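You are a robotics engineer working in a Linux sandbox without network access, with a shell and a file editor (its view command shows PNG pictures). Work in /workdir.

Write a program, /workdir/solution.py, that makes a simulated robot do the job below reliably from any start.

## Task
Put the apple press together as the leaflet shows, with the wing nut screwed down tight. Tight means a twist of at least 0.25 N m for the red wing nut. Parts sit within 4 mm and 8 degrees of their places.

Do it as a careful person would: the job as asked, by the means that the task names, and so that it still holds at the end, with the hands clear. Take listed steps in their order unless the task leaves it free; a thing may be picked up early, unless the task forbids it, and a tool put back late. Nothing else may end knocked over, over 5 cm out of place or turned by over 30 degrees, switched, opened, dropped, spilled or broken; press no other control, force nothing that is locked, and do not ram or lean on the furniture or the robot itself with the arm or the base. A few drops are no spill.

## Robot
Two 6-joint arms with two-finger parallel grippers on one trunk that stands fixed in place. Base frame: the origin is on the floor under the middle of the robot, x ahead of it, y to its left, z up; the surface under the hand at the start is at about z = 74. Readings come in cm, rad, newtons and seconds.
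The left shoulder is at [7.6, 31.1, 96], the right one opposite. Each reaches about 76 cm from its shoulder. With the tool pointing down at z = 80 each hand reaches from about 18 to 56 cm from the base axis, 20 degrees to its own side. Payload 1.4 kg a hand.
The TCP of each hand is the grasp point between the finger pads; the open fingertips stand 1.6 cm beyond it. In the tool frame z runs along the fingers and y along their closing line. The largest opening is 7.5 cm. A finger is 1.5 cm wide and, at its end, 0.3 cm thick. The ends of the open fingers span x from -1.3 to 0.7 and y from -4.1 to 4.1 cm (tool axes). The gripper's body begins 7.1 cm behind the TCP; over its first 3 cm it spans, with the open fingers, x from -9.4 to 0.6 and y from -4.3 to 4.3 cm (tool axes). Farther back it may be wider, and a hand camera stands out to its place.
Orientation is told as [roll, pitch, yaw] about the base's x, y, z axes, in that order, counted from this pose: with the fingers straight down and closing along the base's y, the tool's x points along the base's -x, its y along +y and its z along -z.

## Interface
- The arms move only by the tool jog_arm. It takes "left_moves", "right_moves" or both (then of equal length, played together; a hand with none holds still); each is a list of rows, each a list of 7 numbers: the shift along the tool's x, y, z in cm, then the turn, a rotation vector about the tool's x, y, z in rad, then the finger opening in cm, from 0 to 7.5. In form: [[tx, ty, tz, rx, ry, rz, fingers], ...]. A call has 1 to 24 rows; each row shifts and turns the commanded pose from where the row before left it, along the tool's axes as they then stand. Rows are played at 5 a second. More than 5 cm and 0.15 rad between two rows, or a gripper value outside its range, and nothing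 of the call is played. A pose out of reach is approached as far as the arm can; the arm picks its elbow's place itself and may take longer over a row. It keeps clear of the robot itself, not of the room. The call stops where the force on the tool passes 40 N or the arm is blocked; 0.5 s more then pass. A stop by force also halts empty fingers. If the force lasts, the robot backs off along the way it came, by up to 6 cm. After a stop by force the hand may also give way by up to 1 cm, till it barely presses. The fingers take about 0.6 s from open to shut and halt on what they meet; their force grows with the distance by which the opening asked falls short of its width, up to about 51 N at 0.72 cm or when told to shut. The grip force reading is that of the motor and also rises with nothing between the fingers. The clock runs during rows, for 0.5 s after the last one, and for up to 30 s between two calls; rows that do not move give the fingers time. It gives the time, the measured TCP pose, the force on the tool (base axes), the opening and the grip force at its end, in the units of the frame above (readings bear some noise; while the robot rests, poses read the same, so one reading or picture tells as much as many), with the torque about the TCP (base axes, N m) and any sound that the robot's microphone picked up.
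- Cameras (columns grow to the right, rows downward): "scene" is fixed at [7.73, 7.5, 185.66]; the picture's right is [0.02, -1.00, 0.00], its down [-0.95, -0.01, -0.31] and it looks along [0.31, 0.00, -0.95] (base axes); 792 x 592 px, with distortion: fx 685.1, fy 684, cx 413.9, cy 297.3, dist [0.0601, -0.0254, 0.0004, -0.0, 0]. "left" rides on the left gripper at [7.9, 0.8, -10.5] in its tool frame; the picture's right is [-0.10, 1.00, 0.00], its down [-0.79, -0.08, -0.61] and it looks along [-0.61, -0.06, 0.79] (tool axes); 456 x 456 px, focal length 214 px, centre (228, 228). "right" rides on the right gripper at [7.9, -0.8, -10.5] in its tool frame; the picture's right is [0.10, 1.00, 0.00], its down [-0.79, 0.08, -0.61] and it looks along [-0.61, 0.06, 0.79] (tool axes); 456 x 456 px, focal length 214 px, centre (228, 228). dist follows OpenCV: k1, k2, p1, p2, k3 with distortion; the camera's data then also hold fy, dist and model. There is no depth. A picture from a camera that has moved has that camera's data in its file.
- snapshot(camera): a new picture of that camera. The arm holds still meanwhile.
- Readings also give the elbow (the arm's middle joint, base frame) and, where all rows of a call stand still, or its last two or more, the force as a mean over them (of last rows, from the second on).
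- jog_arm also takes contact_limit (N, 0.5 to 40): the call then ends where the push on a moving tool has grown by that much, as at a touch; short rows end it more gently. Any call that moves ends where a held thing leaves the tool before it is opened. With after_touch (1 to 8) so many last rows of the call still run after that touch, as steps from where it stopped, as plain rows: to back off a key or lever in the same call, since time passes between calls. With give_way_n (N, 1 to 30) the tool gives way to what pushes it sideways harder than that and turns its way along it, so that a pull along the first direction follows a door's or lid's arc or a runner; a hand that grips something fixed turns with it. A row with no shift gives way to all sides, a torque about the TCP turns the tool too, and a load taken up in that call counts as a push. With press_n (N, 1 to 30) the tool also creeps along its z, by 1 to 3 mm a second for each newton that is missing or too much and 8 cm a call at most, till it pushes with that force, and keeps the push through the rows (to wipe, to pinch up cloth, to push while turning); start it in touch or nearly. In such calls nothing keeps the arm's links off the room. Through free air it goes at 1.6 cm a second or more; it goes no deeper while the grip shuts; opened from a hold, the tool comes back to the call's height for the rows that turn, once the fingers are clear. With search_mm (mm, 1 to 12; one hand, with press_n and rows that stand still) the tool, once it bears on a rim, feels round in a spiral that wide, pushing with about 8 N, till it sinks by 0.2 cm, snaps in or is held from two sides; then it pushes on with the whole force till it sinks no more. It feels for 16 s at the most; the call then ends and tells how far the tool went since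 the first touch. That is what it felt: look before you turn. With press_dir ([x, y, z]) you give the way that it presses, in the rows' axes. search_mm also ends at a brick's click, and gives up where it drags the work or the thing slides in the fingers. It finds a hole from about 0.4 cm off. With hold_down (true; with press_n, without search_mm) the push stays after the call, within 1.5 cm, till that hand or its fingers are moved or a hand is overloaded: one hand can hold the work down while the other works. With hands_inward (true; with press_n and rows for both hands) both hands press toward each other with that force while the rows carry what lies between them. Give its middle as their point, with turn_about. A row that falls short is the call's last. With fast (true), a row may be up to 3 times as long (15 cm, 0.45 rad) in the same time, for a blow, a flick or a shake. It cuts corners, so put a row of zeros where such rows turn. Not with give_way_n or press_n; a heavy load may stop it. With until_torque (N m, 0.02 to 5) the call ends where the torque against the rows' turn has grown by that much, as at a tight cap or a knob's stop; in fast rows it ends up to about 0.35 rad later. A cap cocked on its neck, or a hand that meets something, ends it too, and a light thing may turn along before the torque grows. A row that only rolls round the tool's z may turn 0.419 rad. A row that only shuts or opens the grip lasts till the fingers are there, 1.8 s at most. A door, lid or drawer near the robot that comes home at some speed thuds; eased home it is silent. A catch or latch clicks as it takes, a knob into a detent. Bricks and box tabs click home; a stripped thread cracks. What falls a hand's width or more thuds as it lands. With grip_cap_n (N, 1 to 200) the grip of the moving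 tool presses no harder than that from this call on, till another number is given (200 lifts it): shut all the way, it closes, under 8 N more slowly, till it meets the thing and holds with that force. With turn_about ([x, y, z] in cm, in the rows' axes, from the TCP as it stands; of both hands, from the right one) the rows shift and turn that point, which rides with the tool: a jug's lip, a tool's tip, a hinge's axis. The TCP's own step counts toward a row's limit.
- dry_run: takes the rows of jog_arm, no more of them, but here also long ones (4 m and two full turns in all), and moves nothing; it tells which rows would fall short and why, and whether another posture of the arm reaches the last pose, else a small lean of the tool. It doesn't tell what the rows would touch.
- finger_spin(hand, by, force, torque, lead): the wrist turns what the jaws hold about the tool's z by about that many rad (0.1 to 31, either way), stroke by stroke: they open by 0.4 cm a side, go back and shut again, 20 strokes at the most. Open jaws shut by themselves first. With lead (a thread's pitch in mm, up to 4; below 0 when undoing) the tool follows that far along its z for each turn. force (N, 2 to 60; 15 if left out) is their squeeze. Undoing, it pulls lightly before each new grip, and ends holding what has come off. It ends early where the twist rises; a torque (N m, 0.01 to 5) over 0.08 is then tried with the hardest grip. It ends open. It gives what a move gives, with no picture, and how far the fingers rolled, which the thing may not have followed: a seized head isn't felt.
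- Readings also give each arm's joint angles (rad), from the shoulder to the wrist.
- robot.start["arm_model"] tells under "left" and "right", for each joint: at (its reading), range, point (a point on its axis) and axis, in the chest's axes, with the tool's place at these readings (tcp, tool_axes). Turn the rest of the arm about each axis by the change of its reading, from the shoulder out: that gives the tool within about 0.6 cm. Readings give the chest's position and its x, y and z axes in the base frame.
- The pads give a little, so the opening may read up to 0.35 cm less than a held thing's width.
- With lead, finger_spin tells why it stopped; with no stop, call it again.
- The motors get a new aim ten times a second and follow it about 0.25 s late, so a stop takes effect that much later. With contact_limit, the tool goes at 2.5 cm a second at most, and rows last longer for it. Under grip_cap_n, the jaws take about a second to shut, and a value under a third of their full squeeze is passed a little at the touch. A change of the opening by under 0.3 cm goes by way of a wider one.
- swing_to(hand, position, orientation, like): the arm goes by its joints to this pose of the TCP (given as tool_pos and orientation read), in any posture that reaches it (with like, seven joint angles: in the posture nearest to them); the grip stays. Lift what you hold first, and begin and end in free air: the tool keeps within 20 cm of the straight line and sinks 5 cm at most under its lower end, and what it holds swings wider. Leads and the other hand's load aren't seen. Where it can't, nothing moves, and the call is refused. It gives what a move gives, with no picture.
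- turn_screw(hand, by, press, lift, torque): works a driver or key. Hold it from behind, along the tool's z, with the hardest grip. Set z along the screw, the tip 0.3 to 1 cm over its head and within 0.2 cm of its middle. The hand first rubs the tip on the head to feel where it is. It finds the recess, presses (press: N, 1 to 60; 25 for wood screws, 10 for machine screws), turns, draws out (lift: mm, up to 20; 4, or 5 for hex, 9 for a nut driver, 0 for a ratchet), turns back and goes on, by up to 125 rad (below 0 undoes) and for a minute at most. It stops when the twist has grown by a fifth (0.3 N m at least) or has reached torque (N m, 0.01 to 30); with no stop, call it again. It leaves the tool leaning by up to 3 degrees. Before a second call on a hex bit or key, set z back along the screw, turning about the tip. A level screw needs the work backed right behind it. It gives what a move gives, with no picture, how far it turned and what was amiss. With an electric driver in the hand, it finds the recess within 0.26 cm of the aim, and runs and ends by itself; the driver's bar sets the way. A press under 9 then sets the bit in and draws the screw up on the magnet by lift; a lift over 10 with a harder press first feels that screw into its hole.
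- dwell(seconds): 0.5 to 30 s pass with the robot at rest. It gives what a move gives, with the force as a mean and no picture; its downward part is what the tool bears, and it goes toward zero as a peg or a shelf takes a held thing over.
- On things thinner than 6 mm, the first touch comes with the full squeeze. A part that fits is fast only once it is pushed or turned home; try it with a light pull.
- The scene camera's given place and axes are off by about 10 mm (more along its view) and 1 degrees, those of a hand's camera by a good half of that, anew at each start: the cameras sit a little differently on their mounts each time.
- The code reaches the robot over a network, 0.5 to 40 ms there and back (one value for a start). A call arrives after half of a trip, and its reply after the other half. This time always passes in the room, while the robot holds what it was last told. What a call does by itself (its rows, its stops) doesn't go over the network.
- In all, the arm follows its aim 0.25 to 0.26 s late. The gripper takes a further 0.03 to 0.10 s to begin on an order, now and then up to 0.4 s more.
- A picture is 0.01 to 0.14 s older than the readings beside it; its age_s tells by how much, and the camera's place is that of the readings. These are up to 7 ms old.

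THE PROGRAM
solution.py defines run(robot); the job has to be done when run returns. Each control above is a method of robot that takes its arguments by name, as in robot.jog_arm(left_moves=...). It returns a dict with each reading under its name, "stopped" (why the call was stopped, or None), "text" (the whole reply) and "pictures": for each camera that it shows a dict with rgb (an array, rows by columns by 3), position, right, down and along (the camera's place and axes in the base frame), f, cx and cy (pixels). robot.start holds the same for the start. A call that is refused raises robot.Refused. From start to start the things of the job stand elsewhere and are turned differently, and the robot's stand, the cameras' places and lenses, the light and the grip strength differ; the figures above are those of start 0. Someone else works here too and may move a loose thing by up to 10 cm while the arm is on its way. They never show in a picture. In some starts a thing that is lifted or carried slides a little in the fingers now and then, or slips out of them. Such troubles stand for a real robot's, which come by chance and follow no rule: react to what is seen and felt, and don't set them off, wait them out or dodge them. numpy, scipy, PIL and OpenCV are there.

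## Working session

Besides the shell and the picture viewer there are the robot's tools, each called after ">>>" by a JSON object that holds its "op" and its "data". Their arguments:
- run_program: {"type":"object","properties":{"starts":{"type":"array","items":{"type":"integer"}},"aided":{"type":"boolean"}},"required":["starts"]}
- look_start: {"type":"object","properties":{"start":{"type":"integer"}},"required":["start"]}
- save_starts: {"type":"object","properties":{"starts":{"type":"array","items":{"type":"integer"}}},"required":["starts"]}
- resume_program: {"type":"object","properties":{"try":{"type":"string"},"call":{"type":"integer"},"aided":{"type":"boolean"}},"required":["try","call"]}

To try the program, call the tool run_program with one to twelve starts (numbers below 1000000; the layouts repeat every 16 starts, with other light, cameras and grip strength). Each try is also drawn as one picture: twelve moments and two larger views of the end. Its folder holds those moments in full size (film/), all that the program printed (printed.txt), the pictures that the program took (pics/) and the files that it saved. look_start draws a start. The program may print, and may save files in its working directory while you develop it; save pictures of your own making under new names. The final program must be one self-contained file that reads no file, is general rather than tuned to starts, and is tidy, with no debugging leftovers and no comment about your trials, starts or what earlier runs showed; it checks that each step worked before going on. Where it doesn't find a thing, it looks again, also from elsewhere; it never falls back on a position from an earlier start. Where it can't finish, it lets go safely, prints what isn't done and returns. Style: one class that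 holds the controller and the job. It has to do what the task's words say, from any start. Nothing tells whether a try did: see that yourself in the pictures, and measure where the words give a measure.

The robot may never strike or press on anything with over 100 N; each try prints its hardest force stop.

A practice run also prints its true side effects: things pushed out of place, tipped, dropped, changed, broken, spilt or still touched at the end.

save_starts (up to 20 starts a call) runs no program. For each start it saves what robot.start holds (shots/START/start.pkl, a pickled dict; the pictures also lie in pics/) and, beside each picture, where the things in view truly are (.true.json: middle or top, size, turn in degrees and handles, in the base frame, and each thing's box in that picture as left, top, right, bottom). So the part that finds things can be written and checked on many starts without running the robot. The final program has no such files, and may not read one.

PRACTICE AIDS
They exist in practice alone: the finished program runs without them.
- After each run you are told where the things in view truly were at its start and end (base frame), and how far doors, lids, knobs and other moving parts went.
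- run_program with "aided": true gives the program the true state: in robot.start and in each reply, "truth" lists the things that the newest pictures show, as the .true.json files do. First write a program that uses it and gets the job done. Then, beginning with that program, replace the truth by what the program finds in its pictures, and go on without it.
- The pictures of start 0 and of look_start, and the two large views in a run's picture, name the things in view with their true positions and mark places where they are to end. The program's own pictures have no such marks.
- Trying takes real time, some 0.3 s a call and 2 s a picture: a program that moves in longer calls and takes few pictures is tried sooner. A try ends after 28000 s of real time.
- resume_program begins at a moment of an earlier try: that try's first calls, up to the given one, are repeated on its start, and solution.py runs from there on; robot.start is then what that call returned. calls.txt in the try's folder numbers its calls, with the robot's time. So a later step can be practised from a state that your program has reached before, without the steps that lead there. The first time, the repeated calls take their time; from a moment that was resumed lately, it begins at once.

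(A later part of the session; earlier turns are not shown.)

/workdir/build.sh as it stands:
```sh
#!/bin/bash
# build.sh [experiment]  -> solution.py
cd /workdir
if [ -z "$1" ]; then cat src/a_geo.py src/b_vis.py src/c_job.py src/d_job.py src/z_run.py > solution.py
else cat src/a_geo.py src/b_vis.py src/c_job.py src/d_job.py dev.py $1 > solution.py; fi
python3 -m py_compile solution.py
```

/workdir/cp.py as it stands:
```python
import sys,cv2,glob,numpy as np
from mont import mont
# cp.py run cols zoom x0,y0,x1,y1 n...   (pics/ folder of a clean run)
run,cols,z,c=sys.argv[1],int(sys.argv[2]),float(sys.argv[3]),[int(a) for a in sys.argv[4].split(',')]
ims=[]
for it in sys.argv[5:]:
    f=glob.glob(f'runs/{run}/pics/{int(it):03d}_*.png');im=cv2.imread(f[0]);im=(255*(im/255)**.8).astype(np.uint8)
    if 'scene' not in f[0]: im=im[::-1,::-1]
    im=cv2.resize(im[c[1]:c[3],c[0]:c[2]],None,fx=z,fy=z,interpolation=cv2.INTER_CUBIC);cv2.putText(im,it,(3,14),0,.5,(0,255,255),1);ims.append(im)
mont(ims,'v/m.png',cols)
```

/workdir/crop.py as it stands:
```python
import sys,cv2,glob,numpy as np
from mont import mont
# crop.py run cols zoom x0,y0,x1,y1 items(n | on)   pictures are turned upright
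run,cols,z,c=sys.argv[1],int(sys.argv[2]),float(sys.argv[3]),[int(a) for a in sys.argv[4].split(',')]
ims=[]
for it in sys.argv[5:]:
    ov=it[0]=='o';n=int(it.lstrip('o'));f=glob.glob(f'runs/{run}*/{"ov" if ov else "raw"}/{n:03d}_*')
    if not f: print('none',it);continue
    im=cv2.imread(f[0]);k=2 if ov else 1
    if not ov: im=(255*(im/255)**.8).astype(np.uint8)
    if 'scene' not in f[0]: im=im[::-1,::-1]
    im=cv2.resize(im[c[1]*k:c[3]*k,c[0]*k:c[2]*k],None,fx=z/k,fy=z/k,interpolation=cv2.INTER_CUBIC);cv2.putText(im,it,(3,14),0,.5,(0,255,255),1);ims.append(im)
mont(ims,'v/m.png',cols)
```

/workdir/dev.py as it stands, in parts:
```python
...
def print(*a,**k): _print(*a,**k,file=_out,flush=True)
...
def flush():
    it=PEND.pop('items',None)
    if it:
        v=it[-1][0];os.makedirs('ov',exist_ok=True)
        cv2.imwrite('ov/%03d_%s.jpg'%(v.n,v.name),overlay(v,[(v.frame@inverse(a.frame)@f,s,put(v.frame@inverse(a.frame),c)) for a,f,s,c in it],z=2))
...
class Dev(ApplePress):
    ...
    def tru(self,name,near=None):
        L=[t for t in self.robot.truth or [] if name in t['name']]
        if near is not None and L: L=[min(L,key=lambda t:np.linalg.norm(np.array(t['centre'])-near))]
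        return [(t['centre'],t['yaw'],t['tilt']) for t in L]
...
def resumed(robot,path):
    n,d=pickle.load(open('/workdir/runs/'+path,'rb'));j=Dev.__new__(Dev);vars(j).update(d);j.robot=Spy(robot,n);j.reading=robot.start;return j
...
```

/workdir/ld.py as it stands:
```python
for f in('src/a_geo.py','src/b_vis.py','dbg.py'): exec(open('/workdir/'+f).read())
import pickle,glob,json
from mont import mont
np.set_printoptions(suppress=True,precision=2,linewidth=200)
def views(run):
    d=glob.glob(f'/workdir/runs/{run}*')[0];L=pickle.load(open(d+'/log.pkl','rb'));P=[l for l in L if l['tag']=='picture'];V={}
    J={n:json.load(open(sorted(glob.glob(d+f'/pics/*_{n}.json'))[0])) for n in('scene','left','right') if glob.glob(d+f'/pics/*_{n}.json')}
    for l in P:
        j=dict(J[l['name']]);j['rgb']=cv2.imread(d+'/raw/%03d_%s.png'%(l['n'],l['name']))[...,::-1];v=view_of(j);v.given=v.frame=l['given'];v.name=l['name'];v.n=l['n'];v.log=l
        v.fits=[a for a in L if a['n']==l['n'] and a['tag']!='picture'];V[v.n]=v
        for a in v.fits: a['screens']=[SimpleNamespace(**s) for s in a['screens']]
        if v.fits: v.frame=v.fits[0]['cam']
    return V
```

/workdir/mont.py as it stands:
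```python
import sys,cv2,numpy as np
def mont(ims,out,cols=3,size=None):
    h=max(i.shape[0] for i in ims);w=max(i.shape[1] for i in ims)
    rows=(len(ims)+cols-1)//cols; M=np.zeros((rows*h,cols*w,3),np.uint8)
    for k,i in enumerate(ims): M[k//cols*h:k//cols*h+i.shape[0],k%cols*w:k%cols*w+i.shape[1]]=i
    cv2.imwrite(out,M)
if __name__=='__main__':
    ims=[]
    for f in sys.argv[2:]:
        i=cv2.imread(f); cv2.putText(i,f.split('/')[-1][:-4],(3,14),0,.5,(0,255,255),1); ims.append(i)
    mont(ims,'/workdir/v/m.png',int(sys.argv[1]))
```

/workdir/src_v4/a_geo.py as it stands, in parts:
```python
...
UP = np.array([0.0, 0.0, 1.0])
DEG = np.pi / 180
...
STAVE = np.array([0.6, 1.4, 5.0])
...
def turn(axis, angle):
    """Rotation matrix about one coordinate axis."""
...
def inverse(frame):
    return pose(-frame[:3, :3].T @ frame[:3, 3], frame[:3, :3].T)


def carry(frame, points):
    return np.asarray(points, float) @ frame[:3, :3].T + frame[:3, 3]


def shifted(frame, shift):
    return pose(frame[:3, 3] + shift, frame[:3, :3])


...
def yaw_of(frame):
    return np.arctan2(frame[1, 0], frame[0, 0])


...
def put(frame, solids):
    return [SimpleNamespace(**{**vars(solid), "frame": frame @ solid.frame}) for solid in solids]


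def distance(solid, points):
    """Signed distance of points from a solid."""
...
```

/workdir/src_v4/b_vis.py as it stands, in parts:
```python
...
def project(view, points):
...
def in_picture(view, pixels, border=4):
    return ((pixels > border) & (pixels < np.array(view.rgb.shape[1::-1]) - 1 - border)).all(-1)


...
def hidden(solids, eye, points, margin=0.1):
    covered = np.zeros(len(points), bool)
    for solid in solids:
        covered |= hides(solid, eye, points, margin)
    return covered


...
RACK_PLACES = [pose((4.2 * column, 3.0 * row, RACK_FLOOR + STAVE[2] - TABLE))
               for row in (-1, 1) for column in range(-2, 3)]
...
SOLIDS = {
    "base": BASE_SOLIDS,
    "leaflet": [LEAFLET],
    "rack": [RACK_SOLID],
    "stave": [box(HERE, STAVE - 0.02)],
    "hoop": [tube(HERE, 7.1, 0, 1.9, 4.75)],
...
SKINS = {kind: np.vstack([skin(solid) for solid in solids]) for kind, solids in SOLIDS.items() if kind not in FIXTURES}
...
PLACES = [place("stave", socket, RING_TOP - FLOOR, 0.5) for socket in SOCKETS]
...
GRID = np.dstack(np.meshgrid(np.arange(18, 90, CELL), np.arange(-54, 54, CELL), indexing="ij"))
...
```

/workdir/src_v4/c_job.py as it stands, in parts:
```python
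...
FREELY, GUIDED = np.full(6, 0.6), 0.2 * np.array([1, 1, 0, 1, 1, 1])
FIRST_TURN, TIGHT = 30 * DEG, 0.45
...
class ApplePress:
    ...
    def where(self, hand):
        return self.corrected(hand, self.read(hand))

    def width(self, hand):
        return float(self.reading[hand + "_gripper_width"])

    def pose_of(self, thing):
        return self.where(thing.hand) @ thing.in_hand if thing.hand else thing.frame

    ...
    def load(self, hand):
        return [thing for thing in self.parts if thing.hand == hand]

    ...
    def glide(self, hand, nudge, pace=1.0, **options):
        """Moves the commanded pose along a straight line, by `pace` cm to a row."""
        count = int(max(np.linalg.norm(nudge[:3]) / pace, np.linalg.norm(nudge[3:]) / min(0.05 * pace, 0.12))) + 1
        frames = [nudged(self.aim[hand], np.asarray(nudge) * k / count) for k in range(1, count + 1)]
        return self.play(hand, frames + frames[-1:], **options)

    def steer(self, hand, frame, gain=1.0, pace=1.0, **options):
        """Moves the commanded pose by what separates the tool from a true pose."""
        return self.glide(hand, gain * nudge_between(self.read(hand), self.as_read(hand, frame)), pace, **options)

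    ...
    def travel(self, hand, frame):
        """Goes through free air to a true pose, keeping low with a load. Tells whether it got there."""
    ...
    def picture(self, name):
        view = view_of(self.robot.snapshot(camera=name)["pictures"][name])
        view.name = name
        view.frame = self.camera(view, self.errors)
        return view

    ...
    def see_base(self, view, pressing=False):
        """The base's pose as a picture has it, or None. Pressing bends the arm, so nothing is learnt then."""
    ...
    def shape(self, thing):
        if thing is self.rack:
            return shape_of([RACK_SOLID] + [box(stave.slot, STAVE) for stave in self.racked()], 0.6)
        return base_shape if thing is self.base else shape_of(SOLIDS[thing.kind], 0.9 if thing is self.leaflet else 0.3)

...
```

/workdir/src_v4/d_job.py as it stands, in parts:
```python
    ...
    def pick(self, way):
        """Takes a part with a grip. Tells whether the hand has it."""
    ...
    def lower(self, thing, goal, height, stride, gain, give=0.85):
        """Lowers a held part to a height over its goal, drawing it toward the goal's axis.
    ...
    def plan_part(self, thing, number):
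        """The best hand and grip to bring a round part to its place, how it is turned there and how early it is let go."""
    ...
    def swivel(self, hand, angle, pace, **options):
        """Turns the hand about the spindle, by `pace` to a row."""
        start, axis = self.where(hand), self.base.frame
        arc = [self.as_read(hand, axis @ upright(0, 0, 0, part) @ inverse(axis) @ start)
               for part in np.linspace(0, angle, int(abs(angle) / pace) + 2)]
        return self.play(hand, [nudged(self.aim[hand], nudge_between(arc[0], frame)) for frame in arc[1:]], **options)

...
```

```bash
cd /workdir && awk '/^PICK .* nut/{p=1} p{print; n++} n>24{exit}' runs/022_start6/dbg.txt | cut -c1-170; grep -c " slid " runs/02[02]_*/dbg.txt; grep " slid " runs/022_*/dbg.txt | cut -c1-150; python3 crop.py 022_start6 4 2.5 158,200,298,340 o504 o511 o525 o639 511 525
```

```text
PICK 501 nut left w 2.5 tilt 40 place 15 early 0.0 cost 3.7 [56.55 -6.3  74.  ]
  travel 503 left [56.11 -6.2  79.44] True 3.7s t=789 off [-0.13 -0.04  0.12 -0.24  0.42 -0.52]
   fit 504 left fit_thing:nut share 0.70/84 [-0.06 -0.16 -0.03  0.06  0.05 -0.13] sd [0.9 0.3 0.5 0.3 0.2 0.3]
  picked True 2.42
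  travel 510 left [54.85 11.05 94.78] True 5.0s t=801 off [-0.39  0.1  -0.51  0.34  1.01  0.53]
   fit 511 left see_base share 0.77/54 [ 0.07  0.11  0.02  0.02  0.02 -0.01] sd [0.3 0.2 0.2 0.1 0.2 0.2]
   fit 511 left see_load:nut share 0.47/63 [ 0.01  0.03 -0.01 -0.01  0.24 -0.39] sd [0.8 0.4 0.2 0.5 0.3 0.4]
   fit 511 left see_load:nut share 0.71/60 [ 0.65 -0.22 -0.13 -0.03  1.76 -0.42] sd [1.  0.5 0.2 0.7 0.4 0.4]
   fit 511 left see_load:nut share 0.68/60 [ 0.69 -0.25 -0.14 -0.15  1.87 -1.09] sd [1.  0.5 0.2 0.7 0.4 0.5]
   sight 511 free [ 1.56 -2.09  8.59  0.3   2.76  0.11] slid [([54.1, 11.5, 94.1], -15.0, 1)]
   lower 4.3 True  [ 0.62  0.2   4.46  0.01 -0.09 -0.16] [3.6, -0.8, -0.1]
   lower -4.0 True [3, 1, 0] [ 1.03 -0.54 -0.2  -0.11 -0.17 -0.12] [-2.0, 0.6, 2.0]
   swivel 521 -30 True 2.42 0.04 [56.48 -6.46 73.97] -13
   fit 525 left see_base share 0.71/55 [ 0.02  0.03  0.02 -0.07 -0.02  0.  ] sd [0.3 0.4 0.2 0.2 0.1 0.2]
   fit 525 left see_load:nut share 0.68/60 [ 0.02 -0.02 -0.02  0.03 -0.01  0.07] sd [0.5 0.6 0.1 0.4 0.4 0.3]
   fit 525 left see_load:nut share 0.70/61 [ 0.05 -0.04 -0.04  1.09  0.1  -0.64] sd [0.7 0.8 0.2 0.5 0.5 0.4]
   fit 525 left see_load:nut share 0.69/62 [ 0.05 -0.04 -0.04  1.16  0.09 -0.75] sd [0.7 0.8 0.2 0.5 0.5 0.4]
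   sight 525 free [  2.26   0.31  19.36   0.06  -0.34 -29.19]  [([54.3, 12.1, 95.1], -44.0, 2)]
   lower 4.3 True  [ 0.11 -0.08  4.48 -0.09  0.02  0.23] [-0.5, -0.8, -0.1]
   lower -4.0 True [1, -1, -1] [ 2.9  -2.54 -1.14 -0.48 -0.99  0.08] [1.0, 0.0, 4.8]
   swivel 535 -30 True 2.42 0.08 [56.48 -6.46 73.97] -13
   fit 539 left see_base share 0.70/57 [ 0.03  0.08  0.04 -0.08 -0.01  0.  ] sd [0.3 0.3 0.2 0.2 0.2 0.2]
   fit 539 left see_load:nut share 0.68/61 [ 0.    0.02 -0.01  0.15 -0.06 -0.25] sd [0.5 0.6 0.1 0.4 0.4 0.3]
   fit 539 left see_load:nut share 0.70/61 [ 0.03  0.01 -0.02  0.77 -0.22 -0.29] sd [0.7 0.8 0.2 0.6 0.6 0.3]
   fit 539 left see_load:nut share 0.70/61 [ 0.04  0.01 -0.02  0.81 -0.23 -0.27] sd [0.7 0.8 0.2 0.6 0.6 0.3]
runs/020_start10/dbg.txt:0
runs/020_start12/dbg.txt:2
runs/020_start3/dbg.txt:4
runs/020_start4/dbg.txt:1
runs/022_start1/dbg.txt:15
runs/022_start14/dbg.txt:16
runs/022_start15/dbg.txt:18
runs/022_start2/dbg.txt:13
runs/022_start6/dbg.txt:12
runs/022_start8/dbg.txt:12
runs/022_start1/dbg.txt:   sight 64 free [-1.79  0.82 29.25 -0.3   0.22 -0.22] slid [([64.7, 4.8, 86.1], -18.0, 1)]
runs/022_start1/dbg.txt:   sight 75 free [-0.77 -0.7  26.96  0.67  0.32  0.32] slid [([64.8, 4.7, 85.8], -18.0, 1)]
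runs/022_start1/dbg.txt:   sight 104 free [ 3.6   0.34 29.81 -0.49 -0.6  -0.34] slid [([63.1, 1.8, 86.1], -54.0, 1)]
runs/022_start1/dbg.txt:   sight 115 free [-1.57  1.38 20.48 -0.24  0.73  0.15] slid [([62.6, 2.0, 85.1], -53.0, 1)]
runs/022_start1/dbg.txt:   sight 127 free [-1.18  1.54 28.49 -0.14  0.16  0.25] slid [([62.6, 2.0, 85.9], -53.0, 0)]
runs/022_start1/dbg.txt:   sight 157 free [ 1.13  4.63 28.94  0.31 -0.56  0.54] slid [([65.2, 8.7, 85.9], -161.0, 1)]
runs/022_start1/dbg.txt:   sight 168 free [ 0.83 -1.62 29.4  -0.44  0.09 -0.23] slid [([65.1, 8.1, 85.9], -161.0, 1)]
runs/022_start1/dbg.txt:   sight 177 free [ 2.31 -1.25 29.75 -0.02 -0.63  0.07] slid [([65.3, 8.2, 85.9], -161.0, 1)]
runs/022_start1/dbg.txt:   sight 189 free [ 1.42  0.24 27.89 -0.36 -0.25 -0.23] slid [([65.2, 8.3, 85.7], -161.0, 1)]
runs/022_start1/dbg.txt:   sight 200 free [ 0.96 -2.18 26.45 -0.46  0.03 -0.16] slid [([65.2, 8.0, 85.6], -161.0, 1)]
runs/022_start1/dbg.txt:   sight 227 free [ 2.93  1.61 30.23 -0.28 -0.69  1.06] slid [([63.2, 11.3, 86.0], -125.0, 0)]
runs/022_start1/dbg.txt:   sight 256 free [-0.09 -1.36 25.49 -0.18 -1.04 -0.18] slid [([59.5, 12.1, 85.5], -90.0, 1)]
runs/022_start1/dbg.txt:   sight 285 free [ 0.95 -1.23 30.05 -0.19  0.06 -0.31] slid [([59.5, 0.6, 86.0], -90.0, 0)]
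runs/022_start1/dbg.txt:   sight 312 free [ 1.44  1.9  29.93  0.43 -0.25  1.85] slid [([56.3, 2.0, 86.0], -125.0, 1)]
runs/022_start1/dbg.txt:   sight 338 free [-3.13 -0.15 29.1   0.17 -0.46 -0.55] slid [([53.8, 8.3, 85.8], -18.0, 1)]
runs/022_start14/dbg.txt:   sight 70 free [-0.29  1.17 33.17  0.63 -0.58 -0.98] slid [([55.0, -5.1, 86.3], -18.0, 1)]
runs/022_start14/dbg.txt:   sight 98 free [ 0.43 -1.69 27.74 -0.25 -0.16  0.47] slid [([52.9, -8.2, 85.8], -54.0, 1)]
runs/022_start14/dbg.txt:   sight 110 free [-1.41 -0.12 25.87  0.09  0.95 -0.29] slid [([52.7, -8.1, 85.6], -54.0, 2)]
runs/022_start14/dbg.txt:   sight 139 free [ 2.02  2.29 32.41  0.14 -1.19  0.26] slid [([55.2, -1.6, 86.4], -161.0, 1)]
runs/022_start14/dbg.txt:   sight 166 free [ 1.26 -0.61 31.44 -0.42 -0.62 -0.88] slid [([53.0, 1.1, 86.2], -125.0, 0)]
runs/022_start14/dbg.txt:   sight 177 free [ 1.33 -0.78 27.13  0.03 -0.2   0.03] slid [([53.0, 1.0, 85.8], -125.0, 0)]
runs/022_start14/dbg.txt:   sight 189 free [ 0.58 -1.23 25.11 -0.24  0.42 -0.28] slid [([52.9, 1.0, 85.6], -125.0, 1)]
runs/022_start14/dbg.txt:   sight 217 free [ 1.92 -0.07 30.54 -0.46 -0.41 -1.31] slid [([49.7, 2.2, 86.1], -90.0, 0)]
runs/022_start14/dbg.txt:   sight 245 free [ 1.38  0.02 29.85  0.05 -0.26 -0.  ] slid [([46.2, 1.2, 86.0], -54.0, 1)]
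runs/022_start14/dbg.txt:   sight 274 free [ 0.1  -4.48 31.76 -0.49 -0.41  0.46] slid [([49.4, -9.7, 86.3], -90.0, 0)]
runs/022_start14/dbg.txt:   sight 302 free [ 2.7  -0.86 32.14 -0.77 -0.12  1.45] slid [([46.4, -8.4, 86.3], -125.0, 0)]
runs/022_start14/dbg.txt:   sight 314 free [ 1.7  -2.46 29.57 -0.14 -0.46 -0.11] slid [([46.3, -8.5, 86.0], -127.0, 0)]
runs/022_start14/dbg.txt:   sight 341 free [ 1.52 -1.24 30.01  0.05 -0.64  2.15] slid [([44.0, -5.5, 86.1], -161.0, 1)]
runs/022_start14/dbg.txt:   sight 357 press [0.82 4.33 0.09 0.89 0.1  1.04] slid [([44.0, -5.3, 83.0], -163.0, 0)]
runs/022_start14/dbg.txt:   sight 371 free [ 1.18  1.45 89.57 -0.18 -0.06  0.11] slid [([44.0, -1.9, 92.0], 163.0, 1)]
runs/022_start14/dbg.txt:   sight 526 free [ 6.42  1.77 73.2  -0.31  0.47  0.32] slid [([49.8, -3.2, 95.0], -169.0, 0)]
runs/022_start15/dbg.txt:   sight 55 free [ 0.29 -0.15 30.94  0.56 -0.17 -1.42] slid [([55.1, -5.3, 86.0], -19.0, 0)]
runs/022_start15/dbg.txt:   sight 83 free [ 3.19  0.03 32.24  0.57 -1.03 -1.04] slid [([53.3, -8.1, 86.2], -55.0, 0)]
runs/022_start15/dbg.txt:   sight 94 free [ 1.61  1.29 25.59  0.02  0.19  0.4 ] slid [([53.1, -8.0, 85.5], -54.0, 1)]
runs/022_start15/dbg.txt:   sight 125 free [ 0.84 -2.17 30.68 -0.5   0.1   0.37] slid [([49.4, -9.5, 86.1], -90.0, 0)]
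runs/022_start15/dbg.txt:   sight 155 free [ 3.03 -0.95 29.16 -0.65 -0.48  0.71] slid [([46.3, -8.2, 86.0], -125.0, 1)]
runs/022_start15/dbg.txt:   sight 171 press [ 2.41 -4.11 -1.15 -1.64 -2.01 -1.09] slid [([46.0, -8.2, 83.0], -126.0, 0)]
runs/022_start15/dbg.txt:   sight 184 free [ 3.6   0.25 28.97  0.16 -0.27  0.62] slid [([44.2, -5.3, 85.9], -161.0, 1)]
runs/022_start15/dbg.txt:   sight 194 free [-2.05 -0.51 26.46 -0.1  -0.22 -0.95] slid [([43.6, -5.4, 85.7], -162.0, 0)]
runs/022_start15/dbg.txt:   sight 225 free [ 0.71  2.67 29.62  0.05 -0.31  0.35] slid [([43.8, -1.5, 86.0], 163.0, 1)]
runs/022_start15/dbg.txt:   sight 254 free [ 1.14  2.22 32.52 -0.11 -0.82 -0.27] slid [([55.0, -1.5, 86.3], -161.0, 0)]
runs/022_start15/dbg.txt:   sight 266 free [-0.03 -1.71 26.48  0.02 -0.04  0.24] slid [([54.8, -1.9, 85.8], -161.0, 0)]
runs/022_start15/dbg.txt:   sight 282 free [-1.85 -0.41 19.49  0.1   0.43  0.13] slid [([54.7, -1.8, 85.0], -161.0, 1)]
runs/022_start15/dbg.txt:   sight 293 free [-0.87 -0.73 24.54 -0.63  0.12 -0.11] slid [([54.7, -1.8, 85.6], -161.0, 1)]
runs/022_start15/dbg.txt:   sight 323 free [ 0.48  0.68 33.06  0.44 -0.58  0.71] slid [([52.8, 1.2, 86.3], -125.0, 0)]
runs/022_start15/dbg.txt:   sight 334 free [ 0.67 -3.79 28.82 -0.32 -0.07 -0.07] slid [([52.8, 0.8, 86.0], -126.0, 1)]
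runs/022_start15/dbg.txt:   sight 343 free [ 0.7  -1.85 27.83  0.19  0.06  0.08] slid [([52.8, 1.0, 85.9], -126.0, 0)]
runs/022_start15/dbg.txt:   sight 355 free [ 0.25  0.94 27.69 -0.25 -0.06  0.37] slid [([52.8, 1.3, 85.9], -126.0, 1)]
runs/022_start15/dbg.txt:   sight 385 free [-0.73  1.29 32.1   0.09  0.23 -0.14] slid [([49.4, 2.4, 86.3], -90.0, 0)]
runs/022_start2/dbg.txt:   sight 55 free [-0.41 -3.7  32.26  0.6  -0.58 -0.35] slid [([60.0, -10.7, 86.2], -18.0, 1)]
runs/022_start2/dbg.txt:   sight 82 free [-1.36  2.59 29.64 -0.37  0.11 -0.34] slid [([57.8, -12.9, 85.9], -54.0, 1)]
runs/022_start2/dbg.txt:   sight 109 free [-1.08  3.24 30.82 -0.32 -0.07  0.49] slid [([54.4, -13.9, 86.1], -89.0, 1)]
runs/022_start2/dbg.txt:   sight 137 free [ 1.43  3.83 28.05 -0.19 -0.72  0.7 ] slid [([60.1, -6.3, 85.9], -161.0, 1)]
runs/022_start2/dbg.txt:   sight 166 free [ 2.55  0.29 27.98  0.4  -0.48  2.77] slid [([58.0, -3.8, 85.9], -126.0, 1)]
runs/022_start2/dbg.txt:   sight 176 free [ 0.74 -3.05 34.01 -0.16 -0.73 -0.16] slid [([57.9, -4.2, 86.5], -129.0, 1)]
runs/022_start2/dbg.txt:   sight 203 free [ 3.09  1.33 28.18 -0.06 -0.15  0.76] slid [([51.4, -13.0, 85.9], -126.0, 0)]
runs/022_start2/dbg.txt:   sight 214 free [-1.26 -1.75 24.78 -0.15  0.16 -0.13] slid [([50.9, -13.3, 85.6], -127.0, 0)]
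runs/022_start2/dbg.txt:   sight 244 free [ 0.27  1.   29.8   0.52 -0.69 -0.27] slid [([54.6, -2.6, 86.0], -91.0, 0)]
runs/022_start2/dbg.txt:   sight 255 free [ 1.37 -2.58 30.5  -0.38 -0.46  0.08] slid [([54.7, -3.0, 86.1], -91.0, 1)]
runs/022_start2/dbg.txt:   sight 286 free [-1.08  1.53 29.16 -0.53 -1.23 -0.74] slid [([51.1, -3.6, 85.8], -54.0, 2)]
runs/022_start2/dbg.txt:   sight 315 free [-2.38  2.66 30.94  0.09 -0.31 -0.36] slid [([48.9, -6.5, 86.0], -18.0, 1)]
runs/022_start2/dbg.txt:   sight 326 free [ 0.43 -0.58 24.97 -0.74 -0.09 -0.33] slid [([49.2, -6.9, 85.5], -18.0, 1)]
runs/022_start6/dbg.txt:   sight 86 free [ 2.67  1.2  27.69 -0.28 -0.33  0.57] slid [([58.2, 7.0, 85.8], -54.0, 1)]
runs/022_start6/dbg.txt:   sight 114 free [-2.08 -1.59 28.67  0.21  0.36 -1.77] slid [([54.2, 5.7, 85.9], -90.0, 0)]
runs/022_start6/dbg.txt:   sight 125 free [ 3.14  0.16 30.53 -0.04 -0.33  0.5 ] slid [([54.7, 5.8, 86.1], -88.0, 1)]
runs/022_start6/dbg.txt:   sight 153 free [ 1.72 -0.51 30.25 -0.38  0.12 -1.86] slid [([51.3, 6.9, 86.0], -126.0, 0)]
runs/022_start6/dbg.txt:   sight 180 free [ 0.81  0.86 28.91  0.44 -0.35  1.72] slid [([49.0, 9.8, 85.9], -161.0, 1)]
runs/022_start6/dbg.txt:   sight 210 free [ 2.16 -0.68 29.73  0.29 -0.29  0.91] slid [([49.1, 13.3, 86.0], 162.0, 1)]
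runs/022_start6/dbg.txt:   sight 238 free [ 1.63 -0.53 29.14 -0.19 -0.21 -0.5 ] slid [([60.1, 13.3, 85.9], -161.0, 0)]
runs/022_start6/dbg.txt:   sight 265 free [ 2.81 -0.84 29.56  0.44 -0.22  0.49] slid [([58.1, 16.1, 86.0], -126.0, 0)]
runs/022_start6/dbg.txt:   sight 292 free [ 1.85  0.91 28.2  -0.43  0.19 -0.53] slid [([54.7, 17.4, 85.9], -91.0, 1)]
runs/022_start6/dbg.txt:   sight 320 free [ 1.15  0.15 89.2  -0.05  0.36 -1.81] slid [([51.2, 16.3, 91.9], -55.0, 1)]
runs/022_start6/dbg.txt:   sight 481 free [ 3.04 -0.6  30.01  1.26  2.01 -0.4 ] slid [([54.3, 11.8, 93.0], -85.0, 1)]
runs/022_start6/dbg.txt:   sight 511 free [ 1.56 -2.09  8.59  0.3   2.76  0.11] slid [([54.1, 11.5, 94.1], -15.0, 1)]
runs/022_start8/dbg.txt:   sight 63 free [ 1.74  1.14 32.88  0.02  0.44 -0.63] slid [([65.1, -0.3, 86.2], -18.0, 1)]
runs/022_start8/dbg.txt:   sight 74 free [-1.69  0.59 21.76  0.15  0.31  0.28] slid [([64.8, -0.4, 85.1], -17.0, 0)]
runs/022_start8/dbg.txt:   sight 105 free [-0.04  2.76 31.82 -0.27 -0.34  0.26] slid [([54.0, 3.6, 86.2], 163.0, 0)]
runs/022_start8/dbg.txt:   sight 155 free [ 0.99  2.72 32.2   0.14 -0.73 -0.21] slid [([62.7, -3.1, 86.4], -54.0, 0)]
runs/022_start8/dbg.txt:   sight 185 free [ 2.14  3.48 30.32  0.48  0.16  0.44] slid [([65.2, 3.5, 86.0], -161.0, 1)]
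runs/022_start8/dbg.txt:   sight 196 free [ 0.33 -2.94 24.78 -1.03  0.27 -0.11] slid [([65.0, 3.1, 85.5], -162.0, 1)]
runs/022_start8/dbg.txt:   sight 224 free [ 2.2   2.65 29.69 -0.68 -0.72  0.12] slid [([63.1, 6.6, 86.0], -125.0, 0)]
runs/022_start8/dbg.txt:   sight 253 free [ 1.41  2.29 29.78 -0.39 -0.49 -0.72] slid [([59.6, 7.5, 85.9], -90.0, 1)]
runs/022_start8/dbg.txt:   sight 281 free [ 0.7   2.28 29.74 -0.99 -0.15 -0.32] slid [([59.6, -4.0, 85.9], -90.0, 1)]
runs/022_start8/dbg.txt:   sight 310 free [-1.62  2.33 30.73 -0.06  0.07  0.17] slid [([55.9, -2.9, 86.1], -126.0, 0)]
runs/022_start8/dbg.txt:   sight 320 free [ 2.32 -0.02 28.37 -0.05 -0.39 -0.06] slid [([56.3, -3.1, 85.8], -126.0, 0)]
runs/022_start8/dbg.txt:   sight 330 free [ 1.52 -0.81 27.44 -0.09 -0.03  0.03] slid [([56.2, -3.2, 85.7], -126.0, 0)]
```

View /workdir/v/m.png

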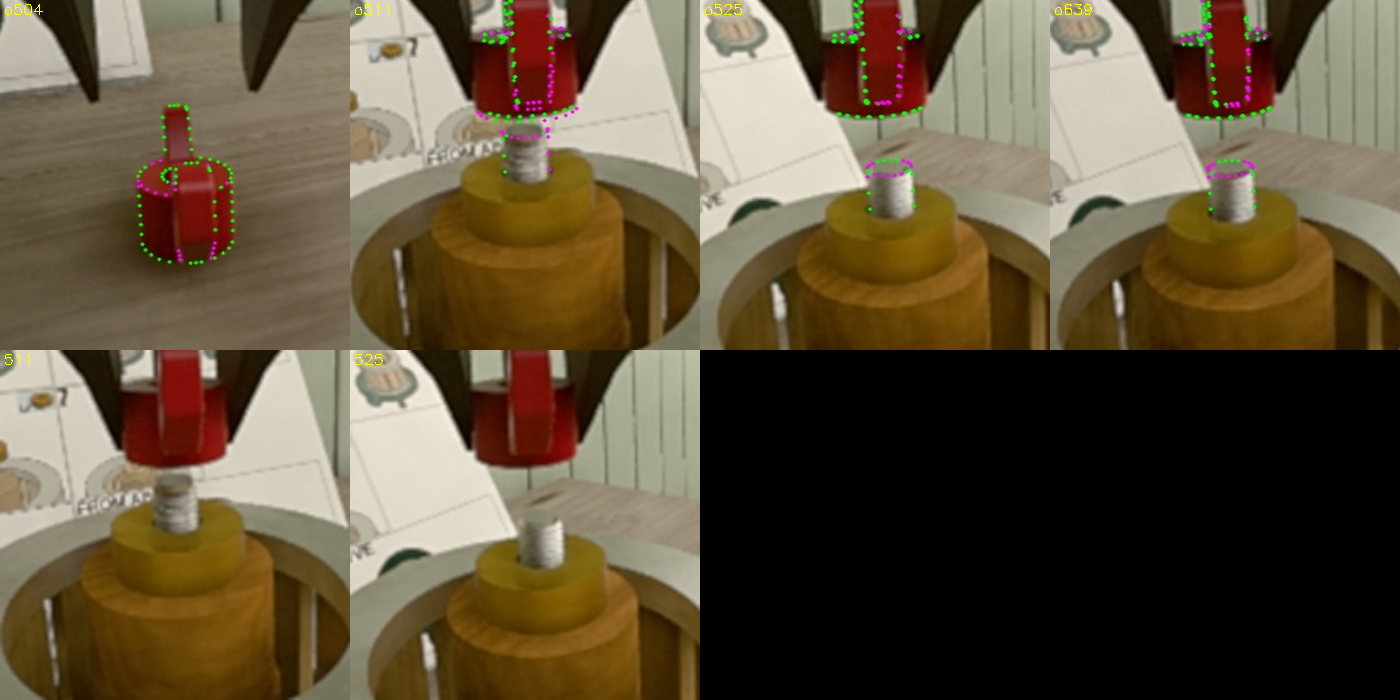

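```bash
cd /workdir && cat > x12.py <<'E'
def run(robot):
    j=resumed(robot,'022_start6/state_15.pkl');nut=j.nut
    way=j.plan_part(nut,15);hand=way.hand;j.pick(way)
    goal0=j.base.frame@PLACES[15].frame@way.turned
    j.travel(hand,shifted(goal0,1.5*UP)@inverse(nut.in_hand))
    j.see_base(j.picture(hand))
    for off,low in ((.4,-.4),(.4,-.7),(-.4,-.2),(0,-.4),(.1,-.4),(-.1,-.4)):
        goal=shifted(goal0,turn(2,yaw_of(j.where(hand)))@[off,0,0])
        j.steer(hand,shifted(goal,1.3*UP)@inverse(nut.in_hand));j.steer(hand,shifted(goal,1.3*UP)@inverse(nut.in_hand))
        j.lower(nut,goal,.43,.35,FREELY);j.lower(nut,goal,low,.3,GUIDED);j.swivel(hand,-FIRST_TURN,4*DEG)
        T=[]
        for k in range(7):
            T.append((round(10*(j.pose_of(nut)[2,3]-goal[2,3]),1),j.reading[hand+'_force'][2]))
            if k<6: j.glide(hand,np.r_[0,0,.4,0,0,0],.3)
        j.picture(hand);print('PULL',off,low,[(float(a),b) for a,b in T],j.tru('nut'))
        if T[-1][0]<11: break
    j.glide(hand,np.r_[0,0,-2,0,0,0],.3);print('PULL end',j.pose_of(nut)[2,3],j.reading[hand+'_force'],j.width(hand))
    flush()
E
./build.sh x12.py; grep KEPT runs/022_start6/dbg.txt
```

```text
KEPT 0 call 46
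KEPT 10 call 343
KEPT 11 call 369
KEPT 12 call 403
KEPT 13 call 436
KEPT 14 call 471
KEPT 15 call 501
KEPT screw call 653
KEPT end call 801
```

>>> {"op": "resume_program", "data": {"try": "022_start6", "call": 501, "aided": true}}

```text
start 6: the program ran to its end; ended at 821 s after 29 calls; force stops 0; side effects: ap nut is still touched; picture: runs/025_start6/film.png
truly, at the start (base frame, cm): beech stave middle [45.3, 43.9, 80.0], turned -100.0 degrees; beech stave middle [44.5, 39.7, 80.0], turned -100.0 degrees; beech stave middle [43.8, 35.6, 80.0], turned -100.0 degrees; beech stave middle [43.0, 31.5, 80.0], turned -100.0 degrees; beech stave middle [42.3, 27.3, 80.0], turned -100.0 degrees; beech stave middle [39.4, 45.0, 80.0], turned -100.0 degrees; beech stave middle [38.6, 40.8, 80.0], turned -100.0 degrees; beech stave middle [37.9, 36.7, 80.0], turned -100.0 degrees; beech stave middle [37.1, 32.6, 80.0], turned -100.0 degrees; beech stave middle [36.4, 28.4, 80.0], turned -100.0 degrees; steel hoop middle [64.4, 42.3, 74.9], turned -170.0 degrees; round pressing plate middle [48.5, -20.8, 76.1], turned 167.0 degrees; spacer block middle [39.5, -5.3, 75.7], turned 95.0 degrees; spacer block middle [65.6, -20.7, 75.7], turned -16.0 degrees; brass thrust collar middle [68.6, 19.3, 74.6], turned -94.0 degrees; red wing nut middle [56.2, -5.8, 75.5], turned -13.0 degrees
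truly, at the end (base frame, cm): beech stave middle [50.6, 6.8, 83.0], turned -127.0 degrees; beech stave middle [48.8, 13.2, 83.0], turned 159.0 degrees; beech stave middle [51.0, 16.1, 83.0], turned -55.0 degrees; beech stave middle [59.6, 9.3, 83.0], turned 160.0 degrees; beech stave middle [54.0, 5.5, 83.0], turned -91.0 degrees; beech stave middle [48.7, 9.7, 83.0], turned -165.0 degrees; beech stave middle [59.8, 12.9, 83.0], turned -163.0 degrees; beech stave middle [54.4, 17.1, 83.0], turned -92.0 degrees; steel hoop middle [54.3, 11.4, 87.3], turned -169.0 degrees; round pressing plate middle [54.2, 11.4, 80.1], turned 160.0 degrees; spacer block middle [54.1, 11.3, 87.5], turned 92.0 degrees; spacer block middle [54.1, 11.2, 84.0], turned 22.0 degrees; brass thrust collar middle [54.2, 11.3, 89.9], turned -87.0 degrees; red wing nut middle [54.2, 11.3, 93.0], turned -45.0 degrees; green press base middle [52.9, 11.3, 82.9], turned -92.0 degrees; press leaflet middle [82.9, 11.5, 87.3], turned -90.0 degrees
```

```bash
cd /workdir && grep -E "PULL|lower|swivel|call" runs/025_start6/dbg.txt | cut -c1-260; python3 - <<'E'
import json,glob
for i in (0,6,14):
    for f in glob.glob(f'/workdir/shots/{i}/pics/000_scene.true.json'):
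        for t in json.load(open(f))['things']:
            if 'stave' not in t['name'] or 'stand' in t['name']: print(i,t['name'],t['centre'],t['yaw'],t['size'])
E
```

```text
   lower 4.3 True  [-0.86 -0.62  3.34  0.07  0.07 -0.15] [0.2, 0.5, -0.8]
   lower -4.0 True [2, 2, 0] [ 3.26 -0.97 -0.21 -0.44 -0.9  -0.01] [3.7, -1.0, 2.9]
   swivel 522 -30 True 2.42 0.05 [56.44 -6.44 74.  ] -13
PULL 0.4 -0.4 [(-0.4, -2.6), (0.3, -7.0), (1.5, -14.1), (1.9, -15.4), (3.0, -18.7), (4.7, -20.5), (6.1, -22.2)] [([53.9, 11.6, 93.3], -45.0, 1)]
PULL end 91.57675959090298 [6.5, -3.3, 1.1] 2.42
0 steel hoop [57.1, 15.8, 74.9] 90.0 [14.4, 14.4, 1.9]
0 round pressing plate [42.3, -25.1, 76.1] -16.0 [9.0, 8.8, 4.3]
0 spacer block [36.5, -35.9, 75.7] -136.0 [5.2, 5.2, 3.5]
0 spacer block [56.1, -20.1, 75.7] -73.0 [5.2, 5.2, 3.5]
0 brass thrust collar [31.6, -11.3, 74.6] -32.0 [3.6, 3.4, 1.2]
0 red wing nut [45.5, -43.9, 75.5] -56.0 [6.0, 2.5, 3.0]
6 steel hoop [64.4, 42.3, 74.9] -170.0 [14.4, 14.4, 1.9]
6 round pressing plate [48.5, -20.8, 76.1] 167.0 [9.0, 8.8, 4.3]
6 spacer block [39.5, -5.3, 75.7] 95.0 [5.2, 5.2, 3.5]
6 spacer block [65.6, -20.7, 75.7] -16.0 [5.2, 5.2, 3.5]
6 brass thrust collar [68.6, 19.3, 74.6] -94.0 [3.6, 3.4, 1.2]
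6 red wing nut [56.2, -5.8, 75.5] -13.0 [6.0, 2.5, 3.0]
14 steel hoop [58.3, 19.1, 74.9] 180.0 [14.4, 14.4, 1.9]
14 round pressing plate [42.8, -22.6, 76.1] -26.0 [9.0, 8.8, 4.3]
14 spacer block [75.1, -31.8, 75.7] -174.0 [5.2, 5.2, 3.5]
14 spacer block [62.9, -38.5, 75.7] 87.0 [5.2, 5.2, 3.5]
14 brass thrust collar [62.6, -21.2, 74.6] -115.0 [3.6, 3.4, 1.2]
14 red wing nut [32.1, -27.4, 75.5] -54.0 [6.0, 2.5, 3.0]
```

```bash
cd /workdir && sed -i "s#d=glob.glob(f'/workdir/runs/{run}\*')\[0\]#d=sorted(glob.glob(f'/workdir/runs/{run}*'))[0]#" ld.py && cat > t20.py <<'E'
from ld import *
import sys
S={k:[] for k in list(SKINS)+['table','rack','ring']}
for run in ['022_start1','022_start14','022_start15','022_start2','022_start6','022_start8','020_start10','020_start3']:
    V=views(run)
    for n,v in V.items():
        if v.name=='scene': continue
        for f in v.fits[:3]:
            kind=f['tag'].split(':')[-1]
            if not f['tag'].startswith('fit_thing') or kind in('base','leaflet') or n<46: continue
            eye=f['cam'][:3,3];v.frame=f['cam']
            pts=np.dstack([GRID,np.full(GRID.shape[:2],74.)])[::3,::3].reshape(-1,3);px=project(v,pts)
            ok=in_picture(v,px)&((pts-eye)@v.frame[:3,2]>1)&(np.abs(pts[:,:2]-[48,0])<[22,44]).all(1);ok[ok]=~hidden(f['screens'],eye,pts[ok],.3)
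            L=np.log(cv2.GaussianBlur(v.rgb,(0,0),.8)+6);C=L[...,[0,2,1]]-L[...,[1,1,1]]*[1,1,0]
            at=lambda p:C[np.rint(p[:,1]).astype(int),np.rint(p[:,0]).astype(int)]
            c=at(px[ok]);c=c[(np.abs(c[:,0])<.4)&(c[:,2]>3.5)]
            if len(c)<50: continue
            t=np.median(c,0);S['table'].append((c-t)[::max(1,len(c)//60)])
            if kind=='rack':
                T=[x for x in v.log['truth'] if 'beech' in x['name'] and abs(x['centre'][2]-80)<.1]
                P=[carry(f['frame']@s,np.random.uniform(-.6,.6,(30,3))*STAVE+[0,0,1]) for s in RACK_PLACES if any(np.linalg.norm(carry(f['frame']@s,(0,0,0))-x['centre'])<1.5 for x in T)]
                if not P: continue
                P=np.vstack(P);kind='stave'
            else:
                s=put(f['frame'],SOLIDS[kind])[0];P=np.random.uniform(-1,1,(3000,3))*s.half;P=carry(s.frame,P);P=P[distance(s,P)<-.25][:200]
            px=project(v,P);ok=in_picture(v,px)&~hidden(f['screens'],eye,P,.3)
            if ok.sum()>20: S[kind].append(at(px[ok])-t)
            break
for k,c in S.items():
    if c: a=np.vstack(c);print(k,len(c),*[np.percentile(a[:,i],[3,15,50,85,97]) for i in range(3)])
E
python3 t20.py
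```

```text
stave 135 [-0.04  0.03  0.09  0.17  0.23] [-1.14 -0.8  -0.26 -0.07  0.15] [-0.62 -0.36  0.13  0.49  0.64]
hoop 8 [-0.15 -0.12 -0.09  0.03  0.06] [-0.38 -0.16  0.04  0.14  0.2 ] [-0.59 -0.36  0.12  0.36  0.46]
plate 14 [-1.26 -0.91  0.29  0.34  0.4 ] [-1.6  -1.34 -0.93 -0.12  0.04] [-1.11 -0.61 -0.25 -0.02  0.18]
spacer 33 [0.29 0.3  0.34 0.37 0.43] [-1.75 -1.6  -1.3  -0.99 -0.83] [-1.07 -0.6  -0.3  -0.08  0.14]
collar 19 [-0.01  0.12  0.17  0.26  0.38] [-2.09 -1.99 -1.71 -0.91  0.03] [-1.26 -0.81 -0.32 -0.03  0.18]
nut 65 [0.67 1.32 1.66 2.05 2.27] [-0.56 -0.37 -0.11  0.21  0.43] [-2.52 -2.2  -1.74 -1.24 -0.49]
table 317 [-0.08 -0.03  0.    0.04  0.14] [-0.6  -0.1   0.    0.06  0.18] [-0.5  -0.2  -0.    0.17  0.42]
```

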